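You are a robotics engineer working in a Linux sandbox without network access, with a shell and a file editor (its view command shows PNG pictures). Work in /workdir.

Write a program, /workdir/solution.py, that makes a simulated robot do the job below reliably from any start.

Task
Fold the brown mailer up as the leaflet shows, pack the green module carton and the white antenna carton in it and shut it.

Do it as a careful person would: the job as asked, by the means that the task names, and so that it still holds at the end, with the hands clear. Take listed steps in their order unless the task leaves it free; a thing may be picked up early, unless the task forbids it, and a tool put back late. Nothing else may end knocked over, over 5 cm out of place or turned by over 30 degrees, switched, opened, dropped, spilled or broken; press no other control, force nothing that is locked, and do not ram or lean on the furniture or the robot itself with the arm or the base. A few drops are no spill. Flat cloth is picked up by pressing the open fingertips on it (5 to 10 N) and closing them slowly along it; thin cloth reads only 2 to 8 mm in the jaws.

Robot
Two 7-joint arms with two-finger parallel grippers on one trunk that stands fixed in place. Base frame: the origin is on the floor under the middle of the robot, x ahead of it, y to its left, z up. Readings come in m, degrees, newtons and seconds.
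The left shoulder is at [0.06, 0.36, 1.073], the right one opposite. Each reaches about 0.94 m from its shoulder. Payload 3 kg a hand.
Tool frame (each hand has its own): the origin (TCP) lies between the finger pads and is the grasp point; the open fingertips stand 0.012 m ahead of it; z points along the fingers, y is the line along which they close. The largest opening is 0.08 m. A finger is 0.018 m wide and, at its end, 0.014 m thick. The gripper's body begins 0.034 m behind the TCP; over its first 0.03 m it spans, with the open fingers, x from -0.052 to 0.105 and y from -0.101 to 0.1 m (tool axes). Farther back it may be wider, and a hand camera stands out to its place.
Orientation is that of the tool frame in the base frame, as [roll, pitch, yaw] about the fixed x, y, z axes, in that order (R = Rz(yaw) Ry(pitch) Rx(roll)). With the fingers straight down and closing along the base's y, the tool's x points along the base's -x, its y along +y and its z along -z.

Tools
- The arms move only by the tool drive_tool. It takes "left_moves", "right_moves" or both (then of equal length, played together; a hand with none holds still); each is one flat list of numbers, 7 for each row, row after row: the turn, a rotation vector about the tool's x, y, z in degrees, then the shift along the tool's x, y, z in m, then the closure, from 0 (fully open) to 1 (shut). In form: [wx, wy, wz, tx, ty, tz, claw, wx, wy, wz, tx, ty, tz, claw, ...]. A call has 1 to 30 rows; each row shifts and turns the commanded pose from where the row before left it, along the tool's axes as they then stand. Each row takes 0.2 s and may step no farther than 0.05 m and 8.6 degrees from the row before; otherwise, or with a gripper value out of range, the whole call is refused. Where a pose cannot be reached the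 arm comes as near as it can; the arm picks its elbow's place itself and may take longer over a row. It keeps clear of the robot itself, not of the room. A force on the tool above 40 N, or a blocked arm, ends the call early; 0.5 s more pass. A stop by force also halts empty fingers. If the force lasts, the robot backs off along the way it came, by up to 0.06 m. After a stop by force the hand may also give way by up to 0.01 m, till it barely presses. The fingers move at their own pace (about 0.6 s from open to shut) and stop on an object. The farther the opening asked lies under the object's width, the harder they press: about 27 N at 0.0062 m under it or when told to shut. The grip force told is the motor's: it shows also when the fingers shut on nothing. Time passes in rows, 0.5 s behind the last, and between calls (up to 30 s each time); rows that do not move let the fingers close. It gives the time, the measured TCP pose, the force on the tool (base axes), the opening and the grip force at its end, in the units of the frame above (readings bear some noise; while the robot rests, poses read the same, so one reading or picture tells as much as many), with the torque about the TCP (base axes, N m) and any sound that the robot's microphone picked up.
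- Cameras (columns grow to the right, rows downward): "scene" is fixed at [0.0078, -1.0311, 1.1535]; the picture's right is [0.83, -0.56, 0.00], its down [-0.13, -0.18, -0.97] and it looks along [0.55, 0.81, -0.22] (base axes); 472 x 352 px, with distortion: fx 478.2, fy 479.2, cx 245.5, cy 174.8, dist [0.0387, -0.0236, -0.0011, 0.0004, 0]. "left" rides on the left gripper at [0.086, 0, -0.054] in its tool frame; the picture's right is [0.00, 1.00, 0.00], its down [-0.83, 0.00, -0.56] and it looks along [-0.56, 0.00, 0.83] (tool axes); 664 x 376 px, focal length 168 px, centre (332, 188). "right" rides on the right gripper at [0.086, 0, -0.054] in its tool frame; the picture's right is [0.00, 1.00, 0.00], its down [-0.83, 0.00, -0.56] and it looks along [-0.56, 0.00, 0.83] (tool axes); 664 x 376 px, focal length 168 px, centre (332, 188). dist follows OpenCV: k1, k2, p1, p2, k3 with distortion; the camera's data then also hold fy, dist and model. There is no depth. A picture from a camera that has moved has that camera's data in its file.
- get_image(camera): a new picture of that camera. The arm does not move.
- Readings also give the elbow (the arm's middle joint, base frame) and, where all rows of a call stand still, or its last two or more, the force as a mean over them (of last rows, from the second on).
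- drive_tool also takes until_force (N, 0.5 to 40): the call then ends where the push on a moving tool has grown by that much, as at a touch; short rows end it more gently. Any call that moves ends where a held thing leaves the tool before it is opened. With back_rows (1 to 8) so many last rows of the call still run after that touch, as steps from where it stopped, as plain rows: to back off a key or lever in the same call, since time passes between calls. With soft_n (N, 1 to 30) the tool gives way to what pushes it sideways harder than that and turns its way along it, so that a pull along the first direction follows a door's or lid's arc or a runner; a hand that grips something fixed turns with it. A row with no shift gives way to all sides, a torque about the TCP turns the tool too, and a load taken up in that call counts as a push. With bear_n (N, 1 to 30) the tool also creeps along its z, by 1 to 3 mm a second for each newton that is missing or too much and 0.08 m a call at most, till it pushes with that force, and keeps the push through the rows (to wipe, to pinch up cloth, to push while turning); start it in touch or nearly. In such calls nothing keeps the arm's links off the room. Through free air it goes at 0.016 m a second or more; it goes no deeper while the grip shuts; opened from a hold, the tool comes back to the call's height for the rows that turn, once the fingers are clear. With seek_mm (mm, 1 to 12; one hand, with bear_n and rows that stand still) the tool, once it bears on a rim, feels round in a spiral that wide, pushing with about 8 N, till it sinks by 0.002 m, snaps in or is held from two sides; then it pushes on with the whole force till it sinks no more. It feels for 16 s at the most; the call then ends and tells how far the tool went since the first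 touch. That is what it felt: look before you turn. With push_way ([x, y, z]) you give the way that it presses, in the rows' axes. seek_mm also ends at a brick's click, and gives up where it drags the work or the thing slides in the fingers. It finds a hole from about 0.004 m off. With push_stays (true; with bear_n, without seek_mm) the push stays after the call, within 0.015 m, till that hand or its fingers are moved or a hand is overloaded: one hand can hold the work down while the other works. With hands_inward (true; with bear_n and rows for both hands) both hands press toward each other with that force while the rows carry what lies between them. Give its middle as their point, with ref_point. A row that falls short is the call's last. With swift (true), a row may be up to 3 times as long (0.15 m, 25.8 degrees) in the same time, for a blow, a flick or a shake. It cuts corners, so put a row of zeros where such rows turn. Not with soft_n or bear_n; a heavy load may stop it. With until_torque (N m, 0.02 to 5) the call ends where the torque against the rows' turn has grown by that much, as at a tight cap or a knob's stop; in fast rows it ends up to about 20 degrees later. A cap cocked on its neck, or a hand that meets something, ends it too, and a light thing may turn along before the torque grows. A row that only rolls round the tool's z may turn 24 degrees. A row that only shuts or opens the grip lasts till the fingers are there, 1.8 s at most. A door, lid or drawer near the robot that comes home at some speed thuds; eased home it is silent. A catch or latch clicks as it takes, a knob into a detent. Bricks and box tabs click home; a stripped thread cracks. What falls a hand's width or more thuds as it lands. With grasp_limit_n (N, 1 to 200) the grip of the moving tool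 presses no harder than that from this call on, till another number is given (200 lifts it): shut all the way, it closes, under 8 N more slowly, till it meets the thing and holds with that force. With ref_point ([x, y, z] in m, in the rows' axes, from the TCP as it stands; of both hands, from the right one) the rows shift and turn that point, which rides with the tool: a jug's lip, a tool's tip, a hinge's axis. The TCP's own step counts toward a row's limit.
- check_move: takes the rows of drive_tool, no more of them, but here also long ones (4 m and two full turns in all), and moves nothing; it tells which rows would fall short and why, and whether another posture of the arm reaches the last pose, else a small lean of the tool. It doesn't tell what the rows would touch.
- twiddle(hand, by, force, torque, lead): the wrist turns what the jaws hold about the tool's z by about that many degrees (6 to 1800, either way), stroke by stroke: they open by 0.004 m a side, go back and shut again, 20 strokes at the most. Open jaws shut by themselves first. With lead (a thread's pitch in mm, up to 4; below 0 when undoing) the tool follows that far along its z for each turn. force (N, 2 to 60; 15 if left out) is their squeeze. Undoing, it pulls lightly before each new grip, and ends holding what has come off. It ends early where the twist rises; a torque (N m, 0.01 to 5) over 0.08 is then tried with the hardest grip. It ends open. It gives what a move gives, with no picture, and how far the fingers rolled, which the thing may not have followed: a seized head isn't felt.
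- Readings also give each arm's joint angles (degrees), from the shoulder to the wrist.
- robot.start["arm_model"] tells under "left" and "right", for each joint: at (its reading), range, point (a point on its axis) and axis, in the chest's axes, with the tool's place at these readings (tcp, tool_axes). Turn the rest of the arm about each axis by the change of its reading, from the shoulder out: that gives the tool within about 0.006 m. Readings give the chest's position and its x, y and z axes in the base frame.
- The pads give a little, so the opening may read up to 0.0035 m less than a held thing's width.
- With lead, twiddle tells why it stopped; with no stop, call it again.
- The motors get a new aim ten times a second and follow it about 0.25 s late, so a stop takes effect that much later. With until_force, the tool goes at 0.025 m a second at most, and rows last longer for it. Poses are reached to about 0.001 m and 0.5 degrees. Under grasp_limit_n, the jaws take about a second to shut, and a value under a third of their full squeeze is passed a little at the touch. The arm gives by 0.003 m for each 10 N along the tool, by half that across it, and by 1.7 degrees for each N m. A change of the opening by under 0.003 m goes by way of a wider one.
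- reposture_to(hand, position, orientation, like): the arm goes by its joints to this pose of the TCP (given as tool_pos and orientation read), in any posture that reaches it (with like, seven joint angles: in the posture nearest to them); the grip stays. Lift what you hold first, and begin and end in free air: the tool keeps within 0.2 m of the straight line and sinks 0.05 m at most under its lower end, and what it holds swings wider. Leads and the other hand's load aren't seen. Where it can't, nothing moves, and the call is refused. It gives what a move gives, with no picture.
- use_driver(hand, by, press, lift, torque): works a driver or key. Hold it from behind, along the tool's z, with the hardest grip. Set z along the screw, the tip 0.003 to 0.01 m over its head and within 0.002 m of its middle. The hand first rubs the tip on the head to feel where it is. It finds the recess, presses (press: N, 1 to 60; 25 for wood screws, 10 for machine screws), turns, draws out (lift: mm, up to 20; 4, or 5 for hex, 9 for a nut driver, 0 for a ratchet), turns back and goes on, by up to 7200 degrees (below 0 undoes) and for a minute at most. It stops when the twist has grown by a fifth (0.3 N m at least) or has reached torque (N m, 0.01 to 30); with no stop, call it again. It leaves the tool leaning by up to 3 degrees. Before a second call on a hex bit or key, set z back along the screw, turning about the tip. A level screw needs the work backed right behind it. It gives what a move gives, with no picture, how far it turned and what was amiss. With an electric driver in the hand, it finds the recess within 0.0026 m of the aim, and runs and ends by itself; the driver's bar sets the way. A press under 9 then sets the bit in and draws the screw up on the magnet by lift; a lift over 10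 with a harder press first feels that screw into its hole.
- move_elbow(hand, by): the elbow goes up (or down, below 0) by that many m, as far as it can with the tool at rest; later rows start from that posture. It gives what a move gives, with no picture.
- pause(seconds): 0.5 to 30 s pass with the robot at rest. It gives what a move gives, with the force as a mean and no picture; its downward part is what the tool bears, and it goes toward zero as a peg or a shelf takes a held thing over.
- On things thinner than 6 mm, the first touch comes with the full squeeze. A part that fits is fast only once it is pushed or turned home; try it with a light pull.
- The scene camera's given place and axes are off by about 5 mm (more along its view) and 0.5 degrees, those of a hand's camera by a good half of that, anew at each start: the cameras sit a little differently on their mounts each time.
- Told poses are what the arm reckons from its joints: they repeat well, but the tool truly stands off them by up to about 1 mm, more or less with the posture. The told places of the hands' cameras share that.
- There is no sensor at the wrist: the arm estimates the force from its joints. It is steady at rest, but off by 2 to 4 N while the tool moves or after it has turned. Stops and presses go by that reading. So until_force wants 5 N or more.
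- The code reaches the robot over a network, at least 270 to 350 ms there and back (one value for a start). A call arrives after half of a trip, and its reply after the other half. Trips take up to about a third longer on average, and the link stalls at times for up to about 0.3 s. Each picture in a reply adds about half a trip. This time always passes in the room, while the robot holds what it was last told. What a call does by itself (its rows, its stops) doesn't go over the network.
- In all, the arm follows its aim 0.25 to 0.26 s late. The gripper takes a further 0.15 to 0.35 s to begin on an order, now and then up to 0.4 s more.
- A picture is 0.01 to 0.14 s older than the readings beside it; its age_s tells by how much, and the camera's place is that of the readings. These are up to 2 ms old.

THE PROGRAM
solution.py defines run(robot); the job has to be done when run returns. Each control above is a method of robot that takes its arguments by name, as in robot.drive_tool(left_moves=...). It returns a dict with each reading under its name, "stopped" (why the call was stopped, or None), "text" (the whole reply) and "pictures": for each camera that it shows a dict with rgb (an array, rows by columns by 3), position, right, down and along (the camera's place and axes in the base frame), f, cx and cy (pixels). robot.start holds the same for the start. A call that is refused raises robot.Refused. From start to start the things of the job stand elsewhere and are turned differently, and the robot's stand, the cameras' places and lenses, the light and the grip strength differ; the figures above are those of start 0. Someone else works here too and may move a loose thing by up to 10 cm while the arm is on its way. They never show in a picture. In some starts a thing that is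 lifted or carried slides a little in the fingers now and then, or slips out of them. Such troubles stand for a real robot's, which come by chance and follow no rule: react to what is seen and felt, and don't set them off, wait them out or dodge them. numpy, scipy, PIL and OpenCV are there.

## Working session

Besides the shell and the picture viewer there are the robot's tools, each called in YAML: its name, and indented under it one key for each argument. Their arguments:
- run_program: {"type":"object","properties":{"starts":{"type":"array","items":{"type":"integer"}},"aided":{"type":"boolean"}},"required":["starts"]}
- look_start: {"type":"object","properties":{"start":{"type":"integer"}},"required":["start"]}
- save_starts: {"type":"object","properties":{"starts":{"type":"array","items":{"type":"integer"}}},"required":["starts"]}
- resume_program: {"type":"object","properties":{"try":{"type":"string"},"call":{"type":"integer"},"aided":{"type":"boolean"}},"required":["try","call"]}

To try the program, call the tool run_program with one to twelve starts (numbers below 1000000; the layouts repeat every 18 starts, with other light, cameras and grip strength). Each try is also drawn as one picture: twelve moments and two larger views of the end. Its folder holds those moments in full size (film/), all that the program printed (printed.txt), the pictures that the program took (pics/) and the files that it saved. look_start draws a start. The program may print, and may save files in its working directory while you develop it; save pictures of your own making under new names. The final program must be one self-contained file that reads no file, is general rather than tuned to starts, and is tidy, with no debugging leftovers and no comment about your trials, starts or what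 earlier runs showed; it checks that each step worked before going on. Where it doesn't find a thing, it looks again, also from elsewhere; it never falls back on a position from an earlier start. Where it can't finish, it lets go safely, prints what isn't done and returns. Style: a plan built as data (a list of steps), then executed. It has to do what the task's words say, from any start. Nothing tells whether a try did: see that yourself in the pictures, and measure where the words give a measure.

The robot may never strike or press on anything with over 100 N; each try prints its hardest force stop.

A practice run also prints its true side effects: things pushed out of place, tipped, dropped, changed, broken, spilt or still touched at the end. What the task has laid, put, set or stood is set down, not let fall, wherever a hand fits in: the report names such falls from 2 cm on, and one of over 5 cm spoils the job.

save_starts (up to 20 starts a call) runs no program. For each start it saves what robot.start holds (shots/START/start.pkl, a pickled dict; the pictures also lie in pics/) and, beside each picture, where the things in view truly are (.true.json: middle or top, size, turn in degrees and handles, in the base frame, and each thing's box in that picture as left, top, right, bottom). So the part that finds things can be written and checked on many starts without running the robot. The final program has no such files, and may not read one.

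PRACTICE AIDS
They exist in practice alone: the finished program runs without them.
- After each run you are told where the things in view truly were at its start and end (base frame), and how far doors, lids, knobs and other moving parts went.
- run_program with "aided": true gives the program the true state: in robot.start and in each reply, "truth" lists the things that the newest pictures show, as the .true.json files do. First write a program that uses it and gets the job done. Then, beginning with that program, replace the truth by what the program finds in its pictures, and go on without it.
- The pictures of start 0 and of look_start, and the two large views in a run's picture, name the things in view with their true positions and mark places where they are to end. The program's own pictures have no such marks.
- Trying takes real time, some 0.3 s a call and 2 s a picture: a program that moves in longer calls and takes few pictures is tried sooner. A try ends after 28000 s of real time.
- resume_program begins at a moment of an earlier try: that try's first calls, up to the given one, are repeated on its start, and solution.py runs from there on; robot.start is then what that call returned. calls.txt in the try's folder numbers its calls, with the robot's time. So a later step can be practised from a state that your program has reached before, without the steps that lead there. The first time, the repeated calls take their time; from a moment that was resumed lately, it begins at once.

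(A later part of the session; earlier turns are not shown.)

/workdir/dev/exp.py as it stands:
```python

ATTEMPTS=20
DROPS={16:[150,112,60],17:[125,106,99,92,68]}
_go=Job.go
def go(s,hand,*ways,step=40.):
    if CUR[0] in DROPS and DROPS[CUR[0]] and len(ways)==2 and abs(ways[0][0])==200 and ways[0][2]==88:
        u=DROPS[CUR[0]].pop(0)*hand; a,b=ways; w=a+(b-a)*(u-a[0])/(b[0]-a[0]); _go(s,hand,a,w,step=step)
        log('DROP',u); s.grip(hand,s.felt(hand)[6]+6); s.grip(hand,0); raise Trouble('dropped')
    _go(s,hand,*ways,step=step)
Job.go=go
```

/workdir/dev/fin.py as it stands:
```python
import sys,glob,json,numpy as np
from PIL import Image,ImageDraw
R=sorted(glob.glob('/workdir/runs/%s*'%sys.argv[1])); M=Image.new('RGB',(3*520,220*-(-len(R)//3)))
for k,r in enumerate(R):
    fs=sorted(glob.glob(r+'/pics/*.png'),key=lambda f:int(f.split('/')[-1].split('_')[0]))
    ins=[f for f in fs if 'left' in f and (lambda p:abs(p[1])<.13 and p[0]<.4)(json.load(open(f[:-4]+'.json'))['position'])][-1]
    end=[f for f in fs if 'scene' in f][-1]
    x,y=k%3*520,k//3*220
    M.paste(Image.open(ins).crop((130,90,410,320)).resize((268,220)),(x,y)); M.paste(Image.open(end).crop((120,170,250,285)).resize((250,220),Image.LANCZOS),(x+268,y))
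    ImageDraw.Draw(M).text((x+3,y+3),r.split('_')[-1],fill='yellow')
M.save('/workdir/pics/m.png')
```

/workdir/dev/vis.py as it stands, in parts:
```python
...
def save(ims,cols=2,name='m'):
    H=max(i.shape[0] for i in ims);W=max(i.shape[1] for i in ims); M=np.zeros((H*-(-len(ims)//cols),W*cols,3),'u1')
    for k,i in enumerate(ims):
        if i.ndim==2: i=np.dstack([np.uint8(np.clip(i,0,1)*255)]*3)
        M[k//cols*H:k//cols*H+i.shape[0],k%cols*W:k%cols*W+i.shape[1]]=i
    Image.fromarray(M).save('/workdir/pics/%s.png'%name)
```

```bash
cd /workdir && sed -n 401,780p src/50_job.py
```

```text
                return
            height = np.clip(height + (-0.3 if self.slide(height) else 0.4), 0.8, 2.4)
        raise Trouble("the blank does not follow the fingers")

    def lift_edge(self, hand, flap, hold):
        """Lift a flat flap by friction on its edge, so that it stays a little off the table."""
        length = flap.length

        def corner(r, z):
            return flap.way(r + 9, z + 0.3, -2)

        def stuck():
            return ((self.felt(hand) - self.aim(hand))[:2]) @ flap.outward

        self.hop(hand, corner(length - 29, 9), 60)
        self.go(hand, corner(length - 29, 0.5), step=1.2)
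        table = self.felt(hand)[2] - CARD + 0.2
        self.holds[hand] = "flat"
        self.press(-hand, *hold, depth=10)
        del self.holds[hand]
        self.go(hand, corner(length - 29, 8), corner(length + 7, 8), corner(length + 7, 3), step=8)
        z, slack = table + 1.0, 2.0
        self.go(hand, corner(length + 7, z), step=0.8)
        for r in np.arange(length + 5, length - 12, -1.2):
            z = max(z + 0.6 * (table + 0.6 - self.felt(hand)[2]), table - 0.3)
            self.go(hand, corner(r, z), step=1.5)
            slack = min(slack, stuck())
            if stuck() - slack > 2:
                break
        else:
            raise Trouble("the flap's edge was not felt")
        offset = r + stuck() - slack - length
        angles = np.r_[0, span(0, 52, 5)]
        radii = length - np.interp(angles, [0, 10, 30, 50], [6, 7.5, 6.5, 4.5])
        arc = [corner(offset + r * cos(a), z + r * sin(a)) for a, r in zip(angles, radii)]
        away = np.r_[flap.outward, 0, 0, 0, 0, 0]
        brace = self.aim(-hand) + 4 * away
        self.go_both({hand: arc, -hand: [brace] * len(arc)})
        lifted = stuck() - slack > 1.8
        self.go_both({hand: [arc[-1] + 5 * away, arc[-1] + 0.7 * length * away],
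                      -hand: [brace + raised(-3 * away, 2)] * 2}, 8)
        if not lifted:
            raise Trouble("the flap's edge slipped off the fingers")

    def raise_front(self):
        """Get the open jaws round the front wall's edge, shut them and turn the wall upright."""
        flap, gap, depth, hold = FRONT_FLAP, 36.0, 20.0, (66, 20, 180, -14, 29)

        def round_edge(at, lean):
            r = flap.length * cos(at) + CARD / 2 * sin(at) - depth * sin(lean) - gap / 2 * cos(lean)
            z = CARD / 2 * (1 - cos(at)) + flap.length * sin(at) - depth * cos(lean) + gap / 2 * sin(lean)
            return flap.way(r, z, lean, 90, gap)

        if self.bends["front"] < 19:
            self.lift_edge(RIGHT, flap, hold)
        else:
            self.press(LEFT, *hold, depth=7)
        first = max(self.bends["front"], 25)
        angle = max(first + 20, 62)
        leans = min(27, 100 - angle), 90 - angle
        self.hop(RIGHT, round_edge(first, leans[0]) + np.r_[20 * flap.outward, 0, 0, 0, 0, 0])
        ends = first, angle - 15
        self.go(RIGHT, *[round_edge(a, np.interp(a, ends, leans)) for a in span(*ends)], step=4)
        self.seize(RIGHT, CARD, "front wall")
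        self.holds[RIGHT] = "edge"
        self.rest(LEFT)
        start, crease = self.aim(RIGHT), np.r_[flap.crease, CARD / 2]
        self.go(RIGHT, *[np.r_[crease + turn(-a, 0, 0) @ (start[:3] - crease), start[3:5], start[5] + a, 0]
                         for a in span(0, 90 - angle)], step=8)

    def raise_back(self):
        """Hold the back wall down and turn the floor up by the pinched front wall, to break their crease."""
        held = self.aim(RIGHT)
        hold = vec(-60, FLOOR_V + 32, CARD + 6, 180, -21, 21, 0)

        def tilted(angle):
            return held + [0, 2 * FLOOR_V * (1 - cos(angle)), 2 * FLOOR_V * sin(angle), 0, 0, 0, 0]

        self.hop(LEFT, raised(hold, 8), 70)
        self.go(LEFT, raised(hold, -9), step=2)
        self.go(RIGHT, *map(tilted, span(0, 88)), step=8)
        self.go(RIGHT, *map(tilted, span(88, 42)), step=12)
        self.go(LEFT, raised(hold, 15), step=6)
        self.go(LEFT, hold + [-140, 0, 60, 0, 0, 0, 0])
        self.rest(LEFT)
        self.go(RIGHT, *map(tilted, span(42, 3)), step=12)
        self.go(RIGHT, tilted(0.5), step=1.5)
        self.hold_flat(LEFT)
        self.bends["front"] = 50
        self.expect("back", 35, 24)

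    def fold_back_wall(self):
        """Bend the back wall far over and hold it there, so that it springs back to upright."""
        def pushing(angle, radius, u, lean_u, lean_v):
            return touching(BACK_FLAP.behind(angle, radius, u), -90, lean_u, lean_v)

        def sweep(*keys, step):
            self.go(RIGHT, *[pushing(*key) for key in blend(*keys)], step=step)

        self.hold_flat(LEFT)
        self.hop(RIGHT, pushing(18, 135, 165, 55, 0), 130)
        sweep((18, 135, 165, 55, 0), (18, 135, 110, 55, 0), (35, 138, 110, 60, 0), (70, 145, 108, 58, 20),
              (125, 140, 106, 50, 28), (125, 130, 70, 35, 32), (125, 55, 30, 20, 32), step=12)
        sweep((125, 55, 30, 20, 32), (157, 55, 30, 20, 28), step=3)
        self.robot.pause(seconds=12)
        sweep((157, 55, 30, 20, 28), (125, 55, 30, 20, 32), (105, 130, 70, 35, 32), (100, 140, 106, 50, 28),
              (70, 145, 108, 58, 20), (70, 145, 190, 58, 20), step=12)
        self.rest(RIGHT)
        self.bends.update({("back ear", side): -20 for side in HANDS})
        self.expect("back", 91, 80)

    def fold_front_wall(self):
        """Bend the front wall far over and hold it there, so that it springs back to upright."""
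        def pushing(angle):
            early = np.interp(angle, [70, 135], [1, 0])
            return touching(FRONT_FLAP.behind(angle, 55, -28), 45 * early, -6 * early, -12 - 15 * early)

        self.hold_flat(LEFT)
        between = (80, -100, 120, 50, -15, -5, 0)
        self.go(RIGHT, between)
        self.hop(RIGHT, pushing(35))
        self.go(RIGHT, *map(pushing, span(35, 135)), step=5)
        self.go(RIGHT, *map(pushing, span(135, 157)), step=3)
        self.robot.pause(seconds=12)
        self.go(RIGHT, *map(pushing, span(157, 70, 10)), step=10)
        self.go(RIGHT, raised(pushing(70), 50), between)
        self.rest(RIGHT)
        self.bends.update({("front ear", side): -20 for side in HANDS})
        self.expect("front", 91, 80)

    def fold_back_ear(self, hand):
        """Push the ear round against the back wall, from where it springs back to square."""
        def pushing(angle, radius, z, *stance):
            spot = outside(vec(EAR_U, FLOOR_V, z), vec(1, 0, 0), vec(0, -1, 0), angle, radius)
            return mirrored(hand, touching(spot, *stance))

        # The push bends the back wall forward; easing off once lets it spring back before the wrist passes the wing.
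        keys = [(-48, 58, 36, 108, 40, 12), (0, 49, 36, 84, 42, -4), (42, 49, 36, 76, 42, -4), (5, 52, 36, 72, 42, -4),
                (45, 50, 35, 60, 40, -4), (70, 47, 32, 40, 33, -3), (88, 47, 30, 6, 14, -4), (104, 47, 30, 0, -2, -5),
                (140, 45, 30, 0, -4, -10), (185, 45, 30, 0, -4, -10)]
        path = [pushing(*key) for key in blend(*keys)]
        self.hold_flat(-hand)
        self.go(hand, path[0] + mirrored(hand, (50, 0, 20, 0, 0, 0, 0)), path[0])
        self.go(hand, *path, step=8)
        self.robot.pause(seconds=1)
        self.go(hand, *[pushing(*key) for key in blend(keys[-1], keys[-2], (70, 58, 30, 0, 0, -3), step=10)])
        self.shift(hand, u=70 * hand, v=-20, z=60)
        self.rest(hand)
        self.expect_square(("back ear", hand), 40)

    def fold_front_ear(self, hand):
        """Push the ear round against the front wall, from where it springs back to square."""
        def pushing(angle, radius, z, *stance):
            spot = outside(vec(EAR_U, -FLOOR_V, z), vec(1, 0, 0), vec(0, 1, 0), angle, radius)
            return mirrored(hand, touching(spot, *stance))

        keys = [(-48, 48, 9, 0, 18, 0), (0, 60, 9, 0, 18, -3), (35, 54, 9, 0, 18, 0), (70, 46, 22, 0, 8, 4),
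                (100, 42, 24, 0, 0, 4), (150, 42, 24, 0, 0, 4), (185, 42, 24, 0, 0, 4)]
        path = [pushing(*key) for key in blend(*keys, step=8)]
        self.hold_flat(-hand)
        self.hop(hand, path[0])
        self.go(hand, *path, step=8)
        self.robot.pause(seconds=1)
        self.go(hand, *[pushing(*key) for key in blend(keys[-1], keys[-3], (70, 50, 30, 0, 0, 4), step=10)])
        self.rest(hand)
        self.expect_square(("front ear", hand), 40)

    def straighten_back(self, hand):
        """Push the back wall, which the ears have bent backward, upright again."""
        def pushing(angle):
            return mirrored(hand, touching(BACK_FLAP.behind(angle, 135, 120), 90, 55, 12))

        self.hold_flat(-hand)
        self.go(hand, pushing(52) + mirrored(hand, (70, 0, 0, 0, 0, 0, 0)), pushing(52))
        self.go(hand, *map(pushing, span(52, 89)), pushing(75), step=8)
        self.shift(hand, u=70 * hand)
        self.rest(LEFT, RIGHT)
        self.expect("back", 88, 76)

    def lock_side(self, hand):
        """Roll a side wall over the ears and seat its tabs; only when they are locked does it stay upright."""
        if self.bends["outer", hand] < 78:
            self.hold_wall(-hand, "front wall")
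            self.roll_side(hand)
            self.seat_tabs(hand)
            self.rest(LEFT, RIGHT)
        self.bends.update({(name, hand): 90 for name in ("outer", "ridge", "inner")}, front=90, back=90)
        self.bends["lid"] = self.bends["lid"] or 1
        self.locate()

    def roll_side(self, hand):
        """Raise a side wall and, with the jaws astride it, bend its inner half down into the box."""
        def straddling(pad_u, z, clear=1.5):
            gap = FLOOR_U + CARD / 2 + clear - pad_u
            return mirrored(hand, (pad_u + gap / 2, 0, z, 0, 0, 0, gap))

        self.hold_wall(-hand, "front wall")
        if self.bends["ridge", hand] + self.bends["inner", hand] > 62:
            self.raise_curled_side(hand)
        else:
            self.raise_side(hand)
            keys = (74, 84, 24), (77, 66, 27), (77, 64, 27), (56, 62, 6)
            self.go(hand, *[straddling(*key) for key in keys], step=5)
        self.bends.update({("outer", hand): 52, ("ridge", hand): 55, ("inner", hand): 20})
        self.go(hand, straddling(54, 50, 4), straddling(60, 38), straddling(70, 28), straddling(77, 25), step=5)
        self.bends["inner", hand] = 50

    def raise_side(self, hand):
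        """Tilt the box by its front wall to get a finger under the side wall, and push that upright."""
        held, rear = raised(self.aim(-hand), 5), vec(0, FLOOR_V, 0)

        def tilted(angle):
            tilt = turn(-angle, 0, 0)
            return np.r_[rear + tilt @ (held[:3] - rear), stance(tilt @ box_axes(held)), 0]

        def raising(angle):
            lean = np.interp(angle, [5, 20, 50, 90], [24, 38, 38, 12])
            spot = SIDE_FLAP.behind(angle, np.interp(angle, [5, 20, 45], [129, 122, 114]), 0)
            return mirrored(hand, touching(spot, np.interp(angle, [35, 70], [90, 0]), lean, 0))

        self.hop(hand, raising(5.5) + mirrored(hand, (20, 0, 0, 0, 0, 0, 0)))
        self.go(-hand, *map(tilted, span(0, 25)), step=8)
        self.go(hand, raising(5.5), step=4)
        self.go(-hand, *map(tilted, span(25, 3)), step=8)
        self.go(-hand, held, raised(held, -5), step=2)
        self.go(hand, *map(raising, span(5.5, 90)), step=12)
        self.go(hand, mirrored(hand, (90, 0, 108, 0, 5, 0, 0)), mirrored(hand, (78, 0, 96, 0, 0, 0, 0)), step=5)

    def raise_curled_side(self, hand):
        """Take a side wall that has sprung open again between the jaws and push it upright."""
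        def forking(angle, lean, gap, back=0):
            tip = SIDE_FLAP.behind(angle, 53)[0] + gap / 2 * vec(-cos(lean), 0, sin(lean))
            return mirrored(hand, (*(tip + back * vec(sin(lean), 0, cos(lean))), 0, lean, 0, gap))

        first = min(self.bends["outer", hand], 52) - 7
        self.hop(hand, forking(first, 42, 80, 50))
        keys = (first, 42, 80), (85, 42, 80), (85, 42, 52), (85, 0, 50)
        self.go(hand, *[forking(*key) for key in blend(*keys)], step=5)

    def seat_tabs(self, hand):
        """Squeeze the rolled wall while rising, to ease its tabs over the floor; press it down with the palm."""
        def astride(z, gap):
            return mirrored(hand, (95 - max(gap - 13, 0) / 2, 0, z, 0, 0, 0, gap))

        def press(gap):
            self.grip(hand, gap)
            self.go(hand, astride(26, gap), step=4)
            for z in (14, 12, 10, 8):
                if self.arms.load(hand) < 28:
                    self.go(hand, *[astride(z, gap)] * 3, step=1.5)

        before = self.arms.clicks
        self.shift(-hand, z=3)
        for _ in range(5):
            with suppress(Trouble):
                self.go(hand, astride(25, 25), step=4)
                self.go(hand, astride(25, 13), astride(26, 3), astride(30, 3), step=1.2)
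            for gap in (8, 11.5) if self.felt(hand)[6] < 12.5 else ():
                with suppress(Trouble):
                    press(gap)
            if self.arms.clicks > before:
                break
        self.shift(hand, z=13, step=4)
        self.let_go(hand, 30, 60)
        if self.arms.clicks == before:
            raise Trouble("the tabs have not clicked home")

    def pack(self, colour):
        """Put a carton in, unless it is there, and see that it lies clear of where the wings come down."""
        clarity, pose = self.find_carton(colour)
        top = self.look_inside(colour, self.free_half) if clarity < PLAIN else None
        if top is None and clarity > GLIMPSED:
            top = self.look_inside(colour, self.put_in(colour, pose))
        for _ in range(3):
            if top is not None and abs(top[0]) + CARTONS[colour][1] / 2 > 70:
                self.drag(top)
                self.locate()
                top = self.look_inside(colour, self.free_half)
        if top is None:
            raise Trouble(f"the {colour} carton is not seen in the mailer")
        if self.off_place(*LEEWAY):
            self.draw_mailer(self.work)
        self.free_half = RIGHT if top[0] < 0 else LEFT

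    def lid_hinge(self):
        return vec(0, FLOOR_V + WALL * cos(self.bends["back"]), CARD / 2 + WALL * sin(self.bends["back"]))

    def on_lid(self, hand, u, along, inward, axes, gap):
        """A way point given in the lid's own frame, in which the lid stands upright at v = 0."""
        lid, hinge = turn(self.bends["back"] + self.bends["lid"] - 90, 0, 0), self.lid_hinge()
        return mirrored(hand, np.r_[hinge + lid @ vec(u, -inward, along), stance(lid @ axes), gap])

    def fold_tuck(self, hand):
        """Pinch the tuck flap from the side and turn it about its crease."""
        def pinching(angle, u=64, gap=0):
            axes = turn(angle, 0, 0) @ box_axes(vec(0, 0, 0, -90, 80, 0, 0))
            return self.on_lid(hand, u, LID + 38 * cos(angle), 38 * sin(angle), axes, gap)

        self.hold_wall(-hand, "side wall")
        first = self.bends["tuck"]
        self.go(hand, pinching(first, 200, 60), pinching(first, 100, 60))
        self.go(hand, pinching(first, gap=60), step=10)
        self.seize(hand, CARD, "tuck flap")
        self.go(hand, *map(pinching, span(first, 108)))
        self.go(hand, *map(pinching, span(108, 66, 8)))
        self.let_go(hand, 50, 120)
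        self.rest(hand)
        self.expect("tuck", 56, 35)

    def fold_wing(self, hand):
        """Push the wing round with one finger and squeeze it against the lid."""
        axes = box_axes(vec(0, 0, 0, -90, 80, 0, 0))

        def pushing(angle, radius, gap):
            point, normal = outside(vec(WING_U, 0), vec(1, 0), vec(0, 1), angle, radius)
            u, inward = point + 7 * abs(normal[1]) * normal
            return self.on_lid(hand, u, 62, inward - 7 - gap / 2, axes, gap)

        self.hold_wall(-hand, "side wall")
        keys = [(-30, 52, 60), (10, 46, 60), (40, 46, 60), (90, 42, 60), (135, 40, 60)]
        path = [pushing(*key) for key in blend(*keys)]
        self.go(hand, path[0] + mirrored(hand, (70, 0, 10, 0, 0, 0, 0)), path[0])
        self.go(hand, *path, step=6)
        squeeze = (55, 44), (52, 28), (51, 16), (51, 10)
        self.go(hand, *[self.on_lid(hand, u, 62, 2, axes, gap) for u, gap in squeeze], step=2)
        self.robot.pause(seconds=2)
        self.grip(hand, 80)
        self.go(hand, pushing(100, 66, 80), step=8)
        self.shift(hand, u=120 * hand, step=15)
        self.rest(LEFT, RIGHT)
        in_line = mirrored(hand, (WING_U - 10, -52, 150, 0, 0, 0, 80))
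        self.go(hand, self.gate(hand, in_line), in_line)
        self.expect_square(("wing", hand), 70)
        self.rest(hand)

    def shut_lid(self):
        """Cradle the corner of lid and tuck in the open jaws and turn it down till the tuck is in."""

        def cradling(lid, tuck, gap=70.0, on_tuck=42.0):
            on_lid = np.sqrt(gap ** 2 - (on_tuck * sin(tuck)) ** 2) - on_tuck * cos(tuck)
            up, forward, hinge = vec(0, 0, 1), vec(0, -1, 0), vec(0, FLOOR_V + 1, CARD / 2 + WALL)
            corner = hinge + LID * (cos(lid) * up + sin(lid) * forward)
            front, _ = outside(corner, up, forward, lid + tuck, on_tuck)
            across = outside(hinge, up, forward, lid, LID - on_lid)[0] - front
            lean = min(np.degrees(np.arctan2(-across[2], across[1])), np.interp(tuck, [25, 70], [35, 56]))
            return np.r_[front + gap / 2 * vec(0, cos(lean), -sin(lean)), 90, 0, lean, gap]

        if self.bends["lid"] > 76:
            return
        hold = vec(-93.5, -10, RIM + 9, 90, -85, 0, 50)
        self.hop(LEFT, hold + [-60, 0, 6, 0, 0, 0, 0])
        self.go(LEFT, raised(hold, 6), step=15)
        self.holds[LEFT] = "flat"
        self.go(LEFT, raised(hold, -3), step=1.5)
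        lid, tuck = self.bends["lid"], self.bends["tuck"]
        # The lid leads, so that its spring keeps the tuck from sliding under the finger; at 48 degrees
        # the tuck's edge still swings clear over the front wall.
        keys = [(lid - 4, tuck - 22), (lid, tuck), (lid + 11, tuck + 10), (min(lid + 22, 64), 90),
                (min(lid + 26, 48), 100), (min(lid + 30, 48), 110), (69, 110)]
        self.hop(RIGHT, cradling(*keys[0]), 270)
        self.go(RIGHT, *[cradling(*key) for key in blend(*keys)], step=6)
        self.go(RIGHT, (0, -29, self.aim(RIGHT)[2] + 3, 90, 0, 0, 80), (0, -29, RIM + 1, 90, 0, 0, 80), step=2)
        self.go(LEFT, raised(hold, 8), hold + [-90, 0, 30, 0, 0, 0, 0], step=15)
        self.rest(LEFT, RIGHT)
        self.bends["tuck"] = 90
        self.expect("lid", 85, 76)

    def press_lid(self):
        """Press the lid's front edge down till it is level with the walls."""
        self.hop(RIGHT, (0, -42, RIM + 18, 0, 0, 0, 70))
        self.go(RIGHT, (0, -42, RIM - 4, 0, 0, 0, 70), step=1.5)
        self.robot.pause(seconds=5)
        self.shift(RIGHT, z=20, step=3)
        self.rest(RIGHT)
        self.expect("lid", 90, 85)
```

View /workdir/runs/076_start2029/film.png

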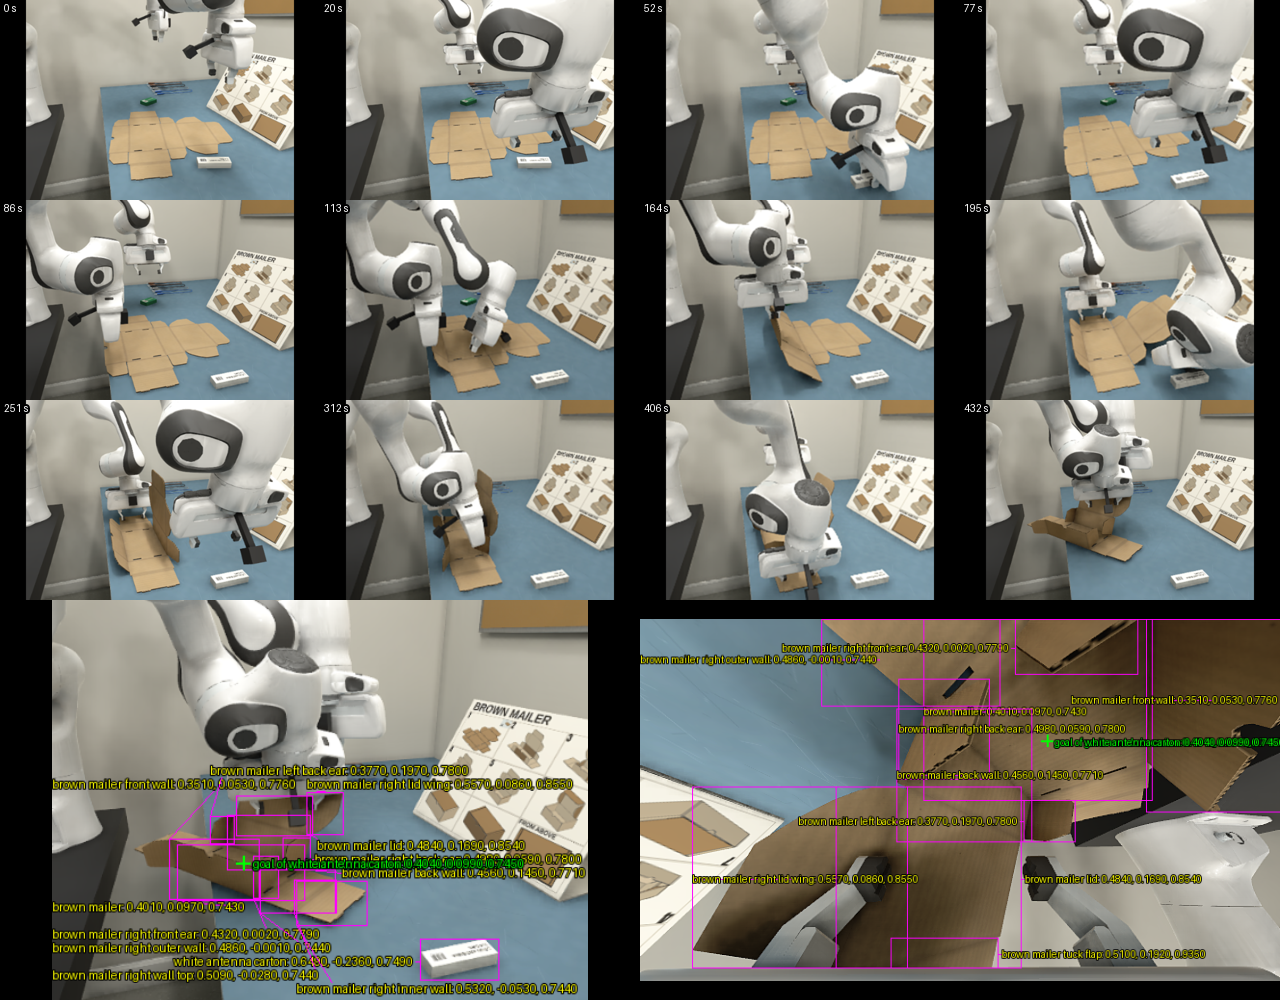

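```bash
cd /workdir && tail -40 runs/076_start2029/calls.txt | cut -c1-300; ls runs/076_start2029 runs/076_start2029/film; ls runs/076_start2029/pics | tail -24; cat dev/debug.py dev/build.py
```

```text
136 338.5 s drive_tool
137 345.4 s drive_tool
138 348.1 s drive_tool
139 349.9 s pause
140 353.4 s drive_tool
141 358.0 s drive_tool
142 359.9 s reposture_to
143 360.2 s get_image
144 360.7 s get_image
145 361.2 s get_image
146 367.1 s drive_tool
147 368.6 s drive_tool
148 371.2 s drive_tool
149 372.6 s drive_tool
150 375.9 s drive_tool
151 378.4 s drive_tool
152 385.2 s drive_tool
153 392.0 s drive_tool
154 395.5 s drive_tool
155 397.3 s pause
156 400.7 s drive_tool
157 402.2 s drive_tool
158 406.2 s drive_tool
159 408.3 s reposture_to
160 408.6 s get_image
161 409.1 s get_image
162 409.7 s get_image
163 415.2 s drive_tool
164 416.7 s drive_tool
165 417.7 s drive_tool
166 419.3 s drive_tool
167 420.9 s drive_tool
168 422.4 s drive_tool
169 425.2 s drive_tool
170 426.7 s drive_tool
171 427.7 s drive_tool
172 428.7 s drive_tool
173 429.8 s drive_tool
174 430.8 s drive_tool
175 431.9 s drive_tool
runs/076_start2029:
calls.txt
film
film.png
pics
printed.txt
solution.py

runs/076_start2029/film:
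00_0s.png
01_20s.png
02_52s.png
03_77s.png
04_86s.png
05_113s.png
06_164s.png
07_195s.png
08_251s.png
09_312s.png
10_406s.png
11_432s.png
150_left.json
150_left.png
151_right.json
151_right.png
152_scene.json
152_scene.png
163_left.json
163_left.png
164_right.json
164_right.png
166_scene.json
166_scene.png
176_left.json
176_left.png
177_right.json
177_right.png
178_scene.json
178_scene.png
195_left.json
195_left.png
196_right.json
196_right.png
197_scene.json
197_scene.png


# ---- development wrapper ----
import pickle, base64, traceback, zlib
np.set_printoptions(precision=1,suppress=True,linewidth=200)
def log(*a): open('log.txt','a').write(' '.join(str(x) for x in a)+'\n')
def things(r):
    T=r.get('truth',[]); return T['things'] if isinstance(T,dict) else T
def abbr(n): return ''.join(w[0] for w in n[13:].split())
_last={}
def changes(r,full=False):
    out=[]
    for t in things(r):
        if t['name']=='brown mailer': k,v='box',(*[round(x*1000) for x in t['centre']],round(wrap(t['yaw']+90)),t['tilt'])
        elif t['name'].startswith('brown mailer') and 'now' in t: k,v=abbr(t['name']),round(t['now'])
        elif 'carton' in t['name'] and 'centre' in t: k,v=t['name'][0].upper(),(*[round(x*1000) for x in t['centre']],round(t['yaw']),t['tilt'])
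        else: continue
        if (full and v) or np.abs(np.array(_last.get(k,0))-v).max()>1: out.append('%s=%s'%(k,str(v).replace(' ',''))); _last[k]=v
    return ' '.join(sorted(out))
QUIET=[0]
def tr(k,r=None):
    for t in things(r or JOB.arms.reading):
        if t['name'].startswith('brown mailer') and abbr(t['name'])==k: return t
_drive=Arms.drive
def guard(s,paths):
    h=next(iter(paths)); ws=paths[h]; o=paths.get(-h,[s.aim[-h]])[-1]
    if min(np.linalg.norm((w-o)[:2]) for w in ws)>260 or (len(ws)==2 and np.linalg.norm((ws[0]-ws[1])[:3])<3): return
    n=min(ws,key=lambda w:np.linalg.norm((w-o)[:2])); d=np.r_[(o-n)[:2]/np.linalg.norm((o-n)[:2]),0,0,0,0,0]; bad=[]
    for k in (24,12):
        P={**paths,h:[ws[0]]+[w+k*d for w in ws[1:]]}
        t=s.robot.check_move(**{HANDS[g]+'_moves':[float(x) for a,b in zip(W,W[1:]) for x in s.row(a,b)] for g,W in P.items()})['text']
        if 'meet' not in t: break
        bad=[k,re.search(r'row \d+',t)[0],len(ws)-1]
    if bad: log('   GUARD',s.reading['t'],*bad)
def drive(s,paths,*a):
    if GUARD: guard(s,paths)
    try: _drive(s,paths,*a)
    finally:
        B=JOB.box or Frame(0,0,90); o=[]
        for h,ws in paths.items():
            c=B.to_local(ws[-1]); e=B.to_local(s.felt(h))-c
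            o+=[HANDS[h][0].upper(),' '.join('%d'%round(x) for x in c)]+(['err',e[:6] if abs(e[3:6]).max()>1.2 else e[:3]] if abs(e[:6]).max()>1.2 else [])+(['w%.1f'%(e[6]+c[6])] if abs(e[6])>.6 else [])
            if s.load(h)>24: o+=['%dN'%s.load(h)]
            if JOINTS: o+=[[round(x) for x in s.reading[HANDS[h]+'_joint angles']]]
        if not QUIET[0]: log(s.reading['t'],*o,'|',changes(s.reading),*[l[:100] for l in s.reading['text'].split('\n') if not l.startswith(("left","right","t:","chest","stops so"))])
Arms.drive=drive
_rep=Arms.reposture
def rep(s,h,w,l):
    t=s.reading['t']; _rep(s,h,w,l)
    if s.reading['t']>t: log(s.reading['t'],'reposture',h,(s.felt(h)-s.aim[h])[:6],[round(x) for x in s.reading[HANDS[h]+'_joint angles']])
Arms.reposture=rep
PIV={'back wall':(0,61.5),'front wall':(0,-61.5),'left outer wall':(-98.3,0),'right outer wall':(98.3,0)}
def true_frame(r):
    p=[];q=[]
    for t in things(r):
        if not t['name'].startswith('brown mailer'): continue
        n=t['name'][13:]
        if n=='':
            c=complex(*t['centre'][:2])*1000; p+=[-50,50]; q+=[c+k*np.exp(1j*np.radians(t['yaw'])) for k in (-50,50)]
        if n in PIV: p.append(complex(*PIV[n])); q.append(complex(*t['pivot'][:2])*1000)
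    if len(p)<2: return None
    p=np.array(p);q=np.array(q); r=((q-q.mean())*np.conj(p-p.mean())).sum(); r/=abs(r); o=q.mean()-r*p.mean()
    return Frame(o.real,o.imag,wrap(np.degrees(np.angle(r))+90))
NAMES={'fw':'front','bw':'back','l':'lid','tf':'tuck',**{c+k:(n,sd) for c,sd in(('l',-1),('r',1)) for k,n in dict(fe='front ear',be='back ear',lw='wing',ow='outer',wt='ridge',iw='inner').items()}}
def true_bends(r): return {NAMES[abbr(t['name'])]:t['now'] for t in things(r) if t['name'].startswith('brown mailer') and 'now' in t}

LOOKS=[];NPIC=[0];TR=[[]]
def _look(s,*names):
    R={n:s.robot.get_image(camera=n) for n in names or CAMERAS}; TR[0]=sum((things(r) for r in R.values()),[]); V=[]
    for n,r in R.items():
        V.append(View(r['pictures'][n],s.cameras[n])); V[-1].n=(NPIC[0],n); NPIC[0]+=1
    return V
Job.look=_look
def rec(fn,views,*a):
    LOOKS.append(dict(fn=fn,step=CUR[0],n=[v.n for v in views],a=a,cams={k:dict(c.__dict__) for k,c in JOB.cameras.items()},truth=TR[0])); pickle.dump(LOOKS,open('looks.pkl','wb'))
INV={v:k for k,v in NAMES.items()}
_follow=follow
def follow(views,pose,bends,doubtful):
    rec('follow',views,pose,dict(bends),doubtful); p,b=_follow(views,pose,bends,doubtful); r={'truth':TR[0]}; T=true_frame(r); tb=true_bends(r)
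    e=np.r_[p[:2]-T.pose[:2],wrap(p[2]-T.pose[2])] if T else vec(0)
    log('   see#%d'%(len(LOOKS)-1),p,'%.2f'%SHARE[0],*(['ERR',e] if np.abs(e).max()>1.5 else []),*['%s=%d/%s'%(INV[k],v,'%d'%tb[k] if k in tb else '?') for k,v in b.items() if k in doubtful or abs(tb.get(k,v)-v)>6],'|',changes(r))
    return p,b
_fit=fit;SHARE=[0]
def fit(*a,**k):
    r=_fit(*a,**k); SHARE[0]=r[2]; return r
_spot=spot_carton
def spot_carton(views,colour,*a):
    rec('spot_carton',views,colour); r=_spot(views,colour,*a); p=r.pose; t=[t for t in TR[0] if t['name'].startswith(colour) and 'carton' in t['name']]
    e=np.r_[p[:2]-1000*vec(*t[0]['centre'][:2]),wrap(p[2]-t[0]['yaw'],0,180)] if t and p is not None else vec(0)
    if r.clarity<.75 or abs(e).max()>2 or len(views)==1: log('   carton#%d'%(len(LOOKS)-1),colour,len(views),p,'%.2f'%r.clarity,e)
    return r
_among=carton_among
def carton_among(view,*a):
    rec('carton_among',[view],*a); r=_among(view,*a); log('   among#%d'%(len(LOOKS)-1),r.sum()>55,r.sum(),((a[0][r]-JOB.box.origin)@JOB.box.axes).mean(0) if r.any() else ''); return r
def snap(*cams):
    JOB.look(*(cams or ('scene',))); log('   snap',NPIC[0],changes({'truth':TR[0]}))
_init=Job.__init__
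def init(job,robot):
    global JOB
    JOB=job; _init(job,robot)
    if STATE:
        st=pickle.loads(zlib.decompress(base64.b64decode(STATE))); job.arms.aim=st.pop('aim')
        for k,d in st.pop('cameras').items(): job.cameras[k].__dict__.update(d)
        job.__dict__.update({k:(Frame(*v[1:]) if isinstance(v,tuple) and v[:1]==('Frame',) else v) for k,v in st.items()})
Job.__init__=init
class Stop(Exception): pass
CUR=[-1];FAILS=[0]
def wrapped(i,step):
    def act(job,*a):
        if i<FIRST and CUR[0]<0: return
        CUR[0]=i
        st={k:(('Frame',*v.pose) if isinstance(v,Frame) else v) for k,v in job.__dict__.items() if k not in('robot','arms')}
        t=job.robot.pause(seconds=.5)['t']; st['aim']=job.arms.aim; st['cameras']={k:c.__dict__ for k,c in job.cameras.items()}
        if job.room is not None: st['room']=job.room.round().astype('i2')
        if not __import__('os').path.exists('state_%d.pkl'%i): pickle.dump((t,zlib.compress(pickle.dumps(st))),open('state_%d.pkl'%i,'wb'))
        log('STEP',i,step.name,t)
        if i>LAST: raise Stop()
        try: step.action(job,*a)
        except Exception as e:
            known=isinstance(e,(Trouble,job.robot.Refused)); FAILS[0]+=1
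            log('FAIL',repr(e)[:170] if known else traceback.format_exc(),[[round(x) for x in job.arms.reading[n+'_joint angles']] for n in ('left','right')]); snap('left','right','scene')
            if not known or FAILS[0]>MAXFAIL: raise Stop()
            raise
    return step._replace(action=act)
_run=run
def run(robot):
    PLAN[:]=[wrapped(i,s) for i,s in enumerate(PLAN+[Step('end',lambda j:0)])]
    try: _run(robot)
    except Stop: pass
def F(h): return vec(*JOB.arms.reading[HANDS[h]+'_force'])@JOB.box.axes
#!/usr/bin/env python3
# build.py [final] [from=RUN:STEP] [last=N] [truth=1] [joints=1]
import sys,glob,pickle,base64,os
os.chdir('/workdir')
o=dict(a.split('=') for a in sys.argv[1:] if '=' in a)
s=''.join(open(f).read() for f in sorted(glob.glob('src/*.py')))
if 'final' not in sys.argv:
    state='';first=0
    if 'from' in o:
        r,first=o['from'].split(':'); run=sorted(glob.glob('runs/'+r+'*'))[-1]
        t,b=pickle.load(open(run+'/state_%s.pkl'%first,'rb')); state=base64.b64encode(b).decode()
        print('resume',run[5:],[l.split()[0] for l in open(run+'/calls.txt') if 'pause' in l and abs(float(l.split()[1])-t)<.26])
        first=o.get('first',first)
    s+='\nGUARD=%s'%o.get('guard',0)+'\nSTATE=%r;FIRST=%s;LAST=%s;TRUTH=%s;JOINTS=%s;MAXFAIL=%s\n'%(state,first,o.get('last',99),o.get('truth',0),o.get('joints',0),o.get('fails',4))+open('dev/debug.py').read()+(open('dev/exp.py').read() if 'exp' in sys.argv else '')
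open('solution.py','w').write(s); compile(s,'solution.py','exec')
```

```bash
cd /workdir && python3 -c "
from PIL import Image
r='runs/076_start2029/'
M=Image.new('RGB',(1328,376+400))
M.paste(Image.open(r+'pics/195_left.png'),(0,0));M.paste(Image.open(r+'pics/196_right.png'),(664,0));M.paste(Image.open(r+'pics/197_scene.png'),(0,376));M.paste(Image.open(r+'pics/176_left.png'),(664,376))
M.save('pics/m.png')"; sed -i "s/^    ins=\[f for f in fs if 'left' in f and/    ins=[fs[-1]]+[f for f in fs if 'left' in f and/; s/\['position'\])\]\[-1\]/['position'])]; ins=ins[-1]/; s#pics/m.png#pics/fin.png#" dev/fin.py; python3 dev/fin.py 076
```

```text
(no output)
```

View /workdir/pics/m.png

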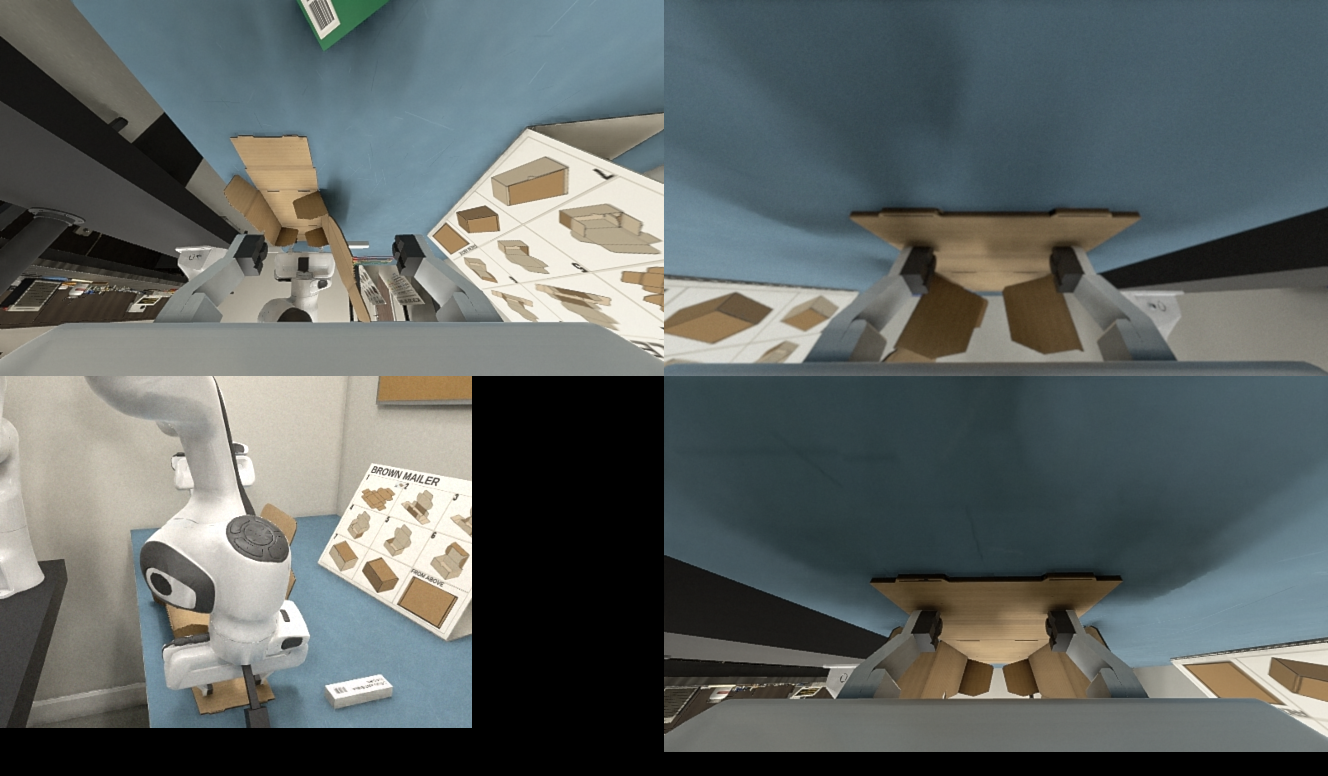

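View /workdir/pics/fin.png

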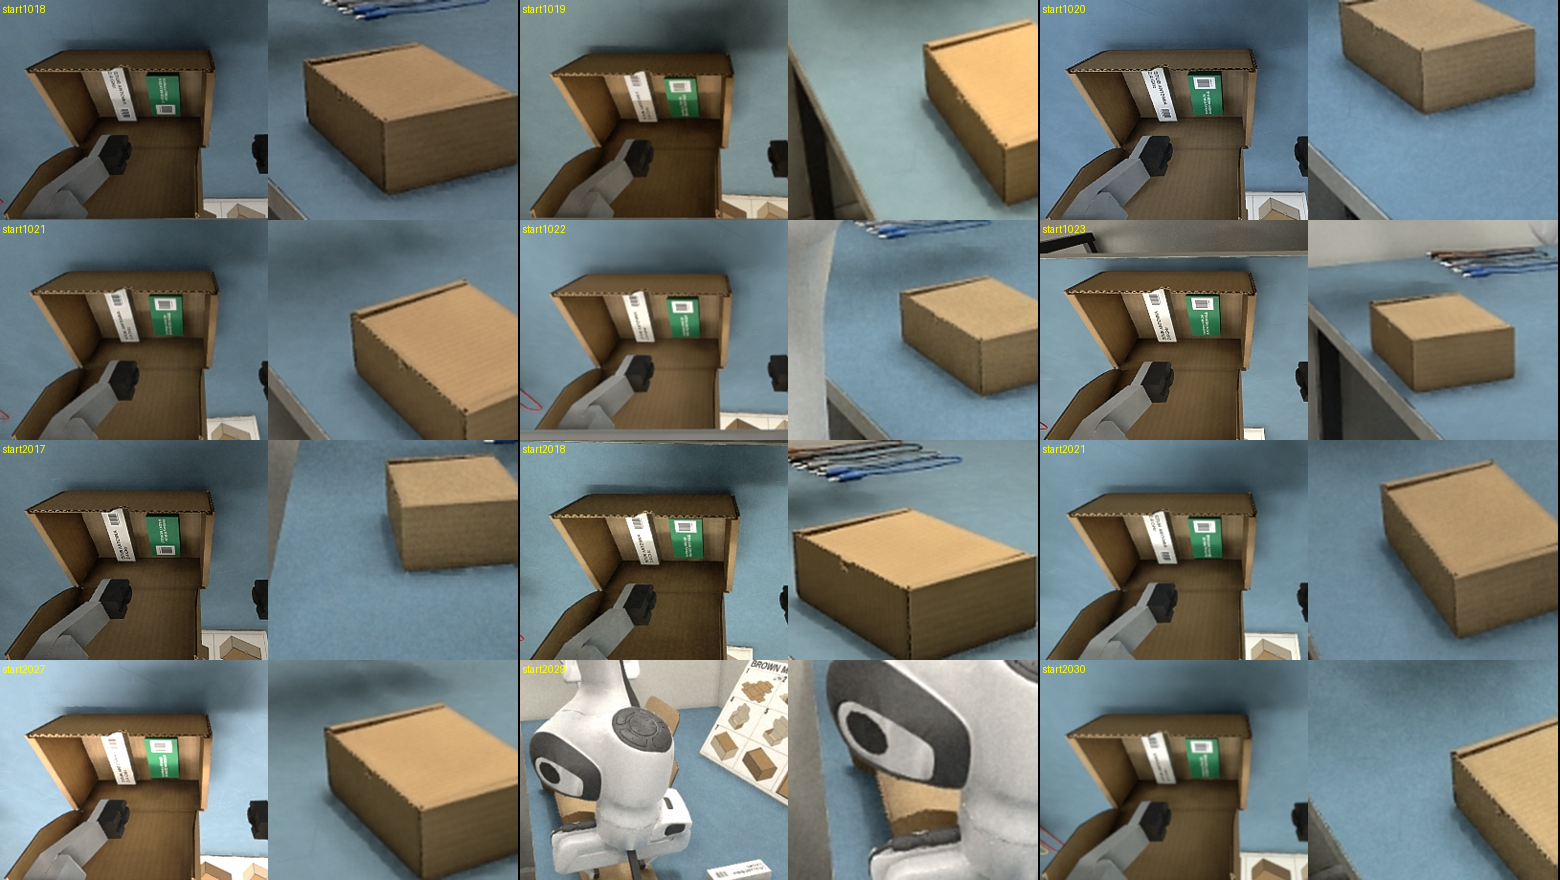

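```bash
cd /workdir && python3 dev/build.py last=12 fails=0 && ls dev && cat dev/s.py
```

```text
build.py
clear.py
core.py
debug.py
dry.py
ear.py
ed.py
exp.py
fin.py
guard.py
kin.py
lay.py
lib0.py
mont.py
ov.py
r.sh
rect.py
reg.py
s.py
vis.py
# compact summary of a run's logs: s.py [prefix] [start]
import sys,glob,re,os,time
P=sys.argv[1] if len(sys.argv)>1 and sys.argv[1]!='-' else sorted(os.listdir('/workdir/runs'))[-1][:3]
for f in sorted(glob.glob('/workdir/runs/%s_start%s/log.txt'%(P,sys.argv[2] if len(sys.argv)>2 else '*'))):
    o=[];step='';said=set();t=0
    def say(x):
        global step
        o.append(step+x); step=''
    for l in open(f):
        if l.startswith('STEP'): step='\n S%s '%l.split()[1] if 0 else '[S%s] '%l.split()[1]; last=l.split()[1],l.split()[-1]
        elif l.startswith('FAIL'): say('\n  FAIL '+re.sub(r'\(the readings.*|\[\[.*','',l[14:150]).strip()+'\n')
        elif 'GUARD' in l and l.split()[2]=='12': say(l.strip())
        elif 'see#' in l:
            h=l.split('|')[0]; m=re.search(r'see#(\d+) \[(.*?)\] (\S+)',h); e=re.search(r'ERR \[(.*?)\]',h); x=[]
            if e and max(abs(float(v)) for v in e[1].split())>2.9: x.append('ERR '+' '.join(e[1].split()))
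            if float(m[3])<.5: x.append(m[3])
            for k,a,b in re.findall(r'(\w+)=(-?\d+)/(-?\d+)',h):
                if abs(int(a)-int(b))>(18 if k[-1]=='e' else 7) and (k,int(b)//6) not in said: x.append('%s=%s/%s'%(k,a,b)); said.add((k,int(b)//6))
            if x: say('#%s '%m[1]+' '.join(x))
        elif 'carton#' in l:
            e=re.findall(r'\[(.*?)\]',l)
            sh=float(re.search(r' (\d\.\d\d) \[',l)[1]); er=max(abs(float(v)) for v in e[-1].split())
            if (sh>.5 and er>4) or (sh<.8 and l.split()[2]!='3'): say('%s %s%s %.2f e%d'%(l.split()[0][6:],l.split()[1][0],l.split()[2],sh,er))
        elif 'among#' in l or 'NOTE' in l or 'Error' in l: say(l.strip())
        elif 'stopped' in l: say('stop@'+l.split()[0])
        elif 'thud' in l: say('THUD@'+l.split()[0])
    print('==',f.split('/')[3],'last',*last,time.strftime('%H:%M'),'\n',*o)
```

run_program:
  starts: [2029]
  aided: true

```text
start 2029: the program ran to its end; ended at 157 s after 99 calls; force stops 0; side effects: trial box is still touched; picture: runs/077_start2029/film.png
truly, at the start (base frame, m): brown mailer middle [0.489, 0.06, 0.741], turned -98.0 degrees; green module carton middle [0.573, 0.392, 0.749], turned -149.0 degrees; brown mailer inside top [0.493, 0.059, 0.743], turned -98.0 degrees; white antenna carton middle [0.643, -0.159, 0.749], turned 165.0 degrees; brown mailer right lid wing middle [0.657, -0.076, 0.741], turned to 0.0 degrees (shut 90.0, open 0.0); brown mailer right back ear middle [0.563, -0.074, 0.741], turned to 0.0 degrees (shut 90.0, open 0.0); brown mailer lid middle [0.672, 0.033, 0.741], turned to -0.0 degrees (shut 90.0, open 0.0); brown mailer tuck flap middle [0.759, 0.021, 0.741], turned to -0.0 degrees (shut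 90.0, open 0.0); brown mailer back wall middle [0.582, 0.047, 0.741], turned to -0.0 degrees (shut 90.0, open 0.0); brown mailer right wall top middle [0.466, -0.103, 0.741], turned to 0.0 degrees (shut 90.0, open 0.0); brown mailer right outer wall middle [0.471, -0.069, 0.741], turned to 0.0 degrees (shut 90.0, open 0.0); brown mailer right inner wall middle [0.461, -0.137, 0.741], turned to 0.0 degrees (shut 90.0, open 0.0); brown mailer left inner wall middle [0.518, 0.257, 0.741], turned to 0.0 degrees (shut 90.0, open 0.0); brown mailer left wall top middle [0.513, 0.223, 0.741], turned to 0.0 degrees (shut 90.0, open 0.0); brown mailer left back ear middle [0.598, 0.168, 0.741], turned to 0.0 degrees (shut 90.0, open 0.0); brown mailer left outer wall middle [0.508, 0.189, 0.741], turned to 0.0 degrees (shut 90.0, open 0.0)
truly, at the end (base frame, m): brown mailer middle [0.467, 0.016, 0.741], turned -91.0 degrees; green module carton middle [0.573, 0.392, 0.749], turned -149.0 degrees; brown mailer inside top [0.471, 0.016, 0.743], turned -91.0 degrees; white antenna carton middle [0.648, -0.236, 0.749], turned 180.0 degrees; brown mailer right outer wall middle [0.465, -0.114, 0.742], turned to 0.1 degrees (shut 90.0, open 0.0); brown mailer right back ear middle [0.557, -0.107, 0.742], turned to 0.3 degrees (shut 90.0, open 0.0); brown mailer back wall middle [0.56, 0.015, 0.741], turned to 0.0 degrees (shut 90.0, open 0.0); brown mailer front wall middle [0.375, 0.017, 0.751], turned to 17.1 degrees (shut 90.0, open 0.0); brown mailer right front ear middle [0.375, -0.105, 0.75], turned to 0.2 degrees (shut 90.0, open 0.0); brown mailer right wall top middle [0.465, -0.149, 0.742], turned to 0.0 degrees (shut 90.0, open 0.0); brown mailer right inner wall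 middle [0.465, -0.183, 0.742], turned to 0.0 degrees (shut 90.0, open 0.0); brown mailer right lid wing middle [0.651, -0.096, 0.742], turned to 0.4 degrees (shut 90.0, open 0.0); brown mailer lid middle [0.651, 0.014, 0.742], turned to 0.0 degrees (shut 90.0, open 0.0); brown mailer left outer wall middle [0.468, 0.146, 0.742], turned to 0.1 degrees (shut 90.0, open 0.0); brown mailer left front ear middle [0.378, 0.139, 0.75], turned to 0.1 degrees (shut 90.0, open 0.0); brown mailer left back ear middle [0.56, 0.137, 0.742], turned to 0.3 degrees (shut 90.0, open 0.0)
truly, parts that move: brown mailer right lid wing turns from 90 (shut) to 0 (open) degrees: 0 at the start, 0 to 0.5 on the way, 0.4 at the end; brown mailer right back ear turns from 90 (shut) to 0 (open) degrees: 0 at the start, 0 to 0.3 on the way, 0.3 at the end; brown mailer lid turns from 90 (shut) to 0 (open) degrees: -0 at the start, -0 to -0 on the way, 0 at the end; brown mailer tuck flap turns from 90 (shut) to 0 (open) degrees: -0 at the start, -0 to -0 on the way, -0 at the end; brown mailer back wall turns from 90 (shut) to 0 (open) degrees: -0 at the start, -0 to -0 on the way, 0 at the end; brown mailer right wall top turns from 90 (shut) to 0 (open) degrees: 0 at the start, 0 to 0 on the way, 0 at the end; brown mailer right outer wall turns from 90 (shut) to 0 (open) degrees: 0 at the start, 0 to 0.2 on the way, 0.1 at the end; brown mailer right inner wall turns from 90 (shut) to 0 (open) degrees: 0 at the start, 0 to 0 on the way, 0 at the end
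```

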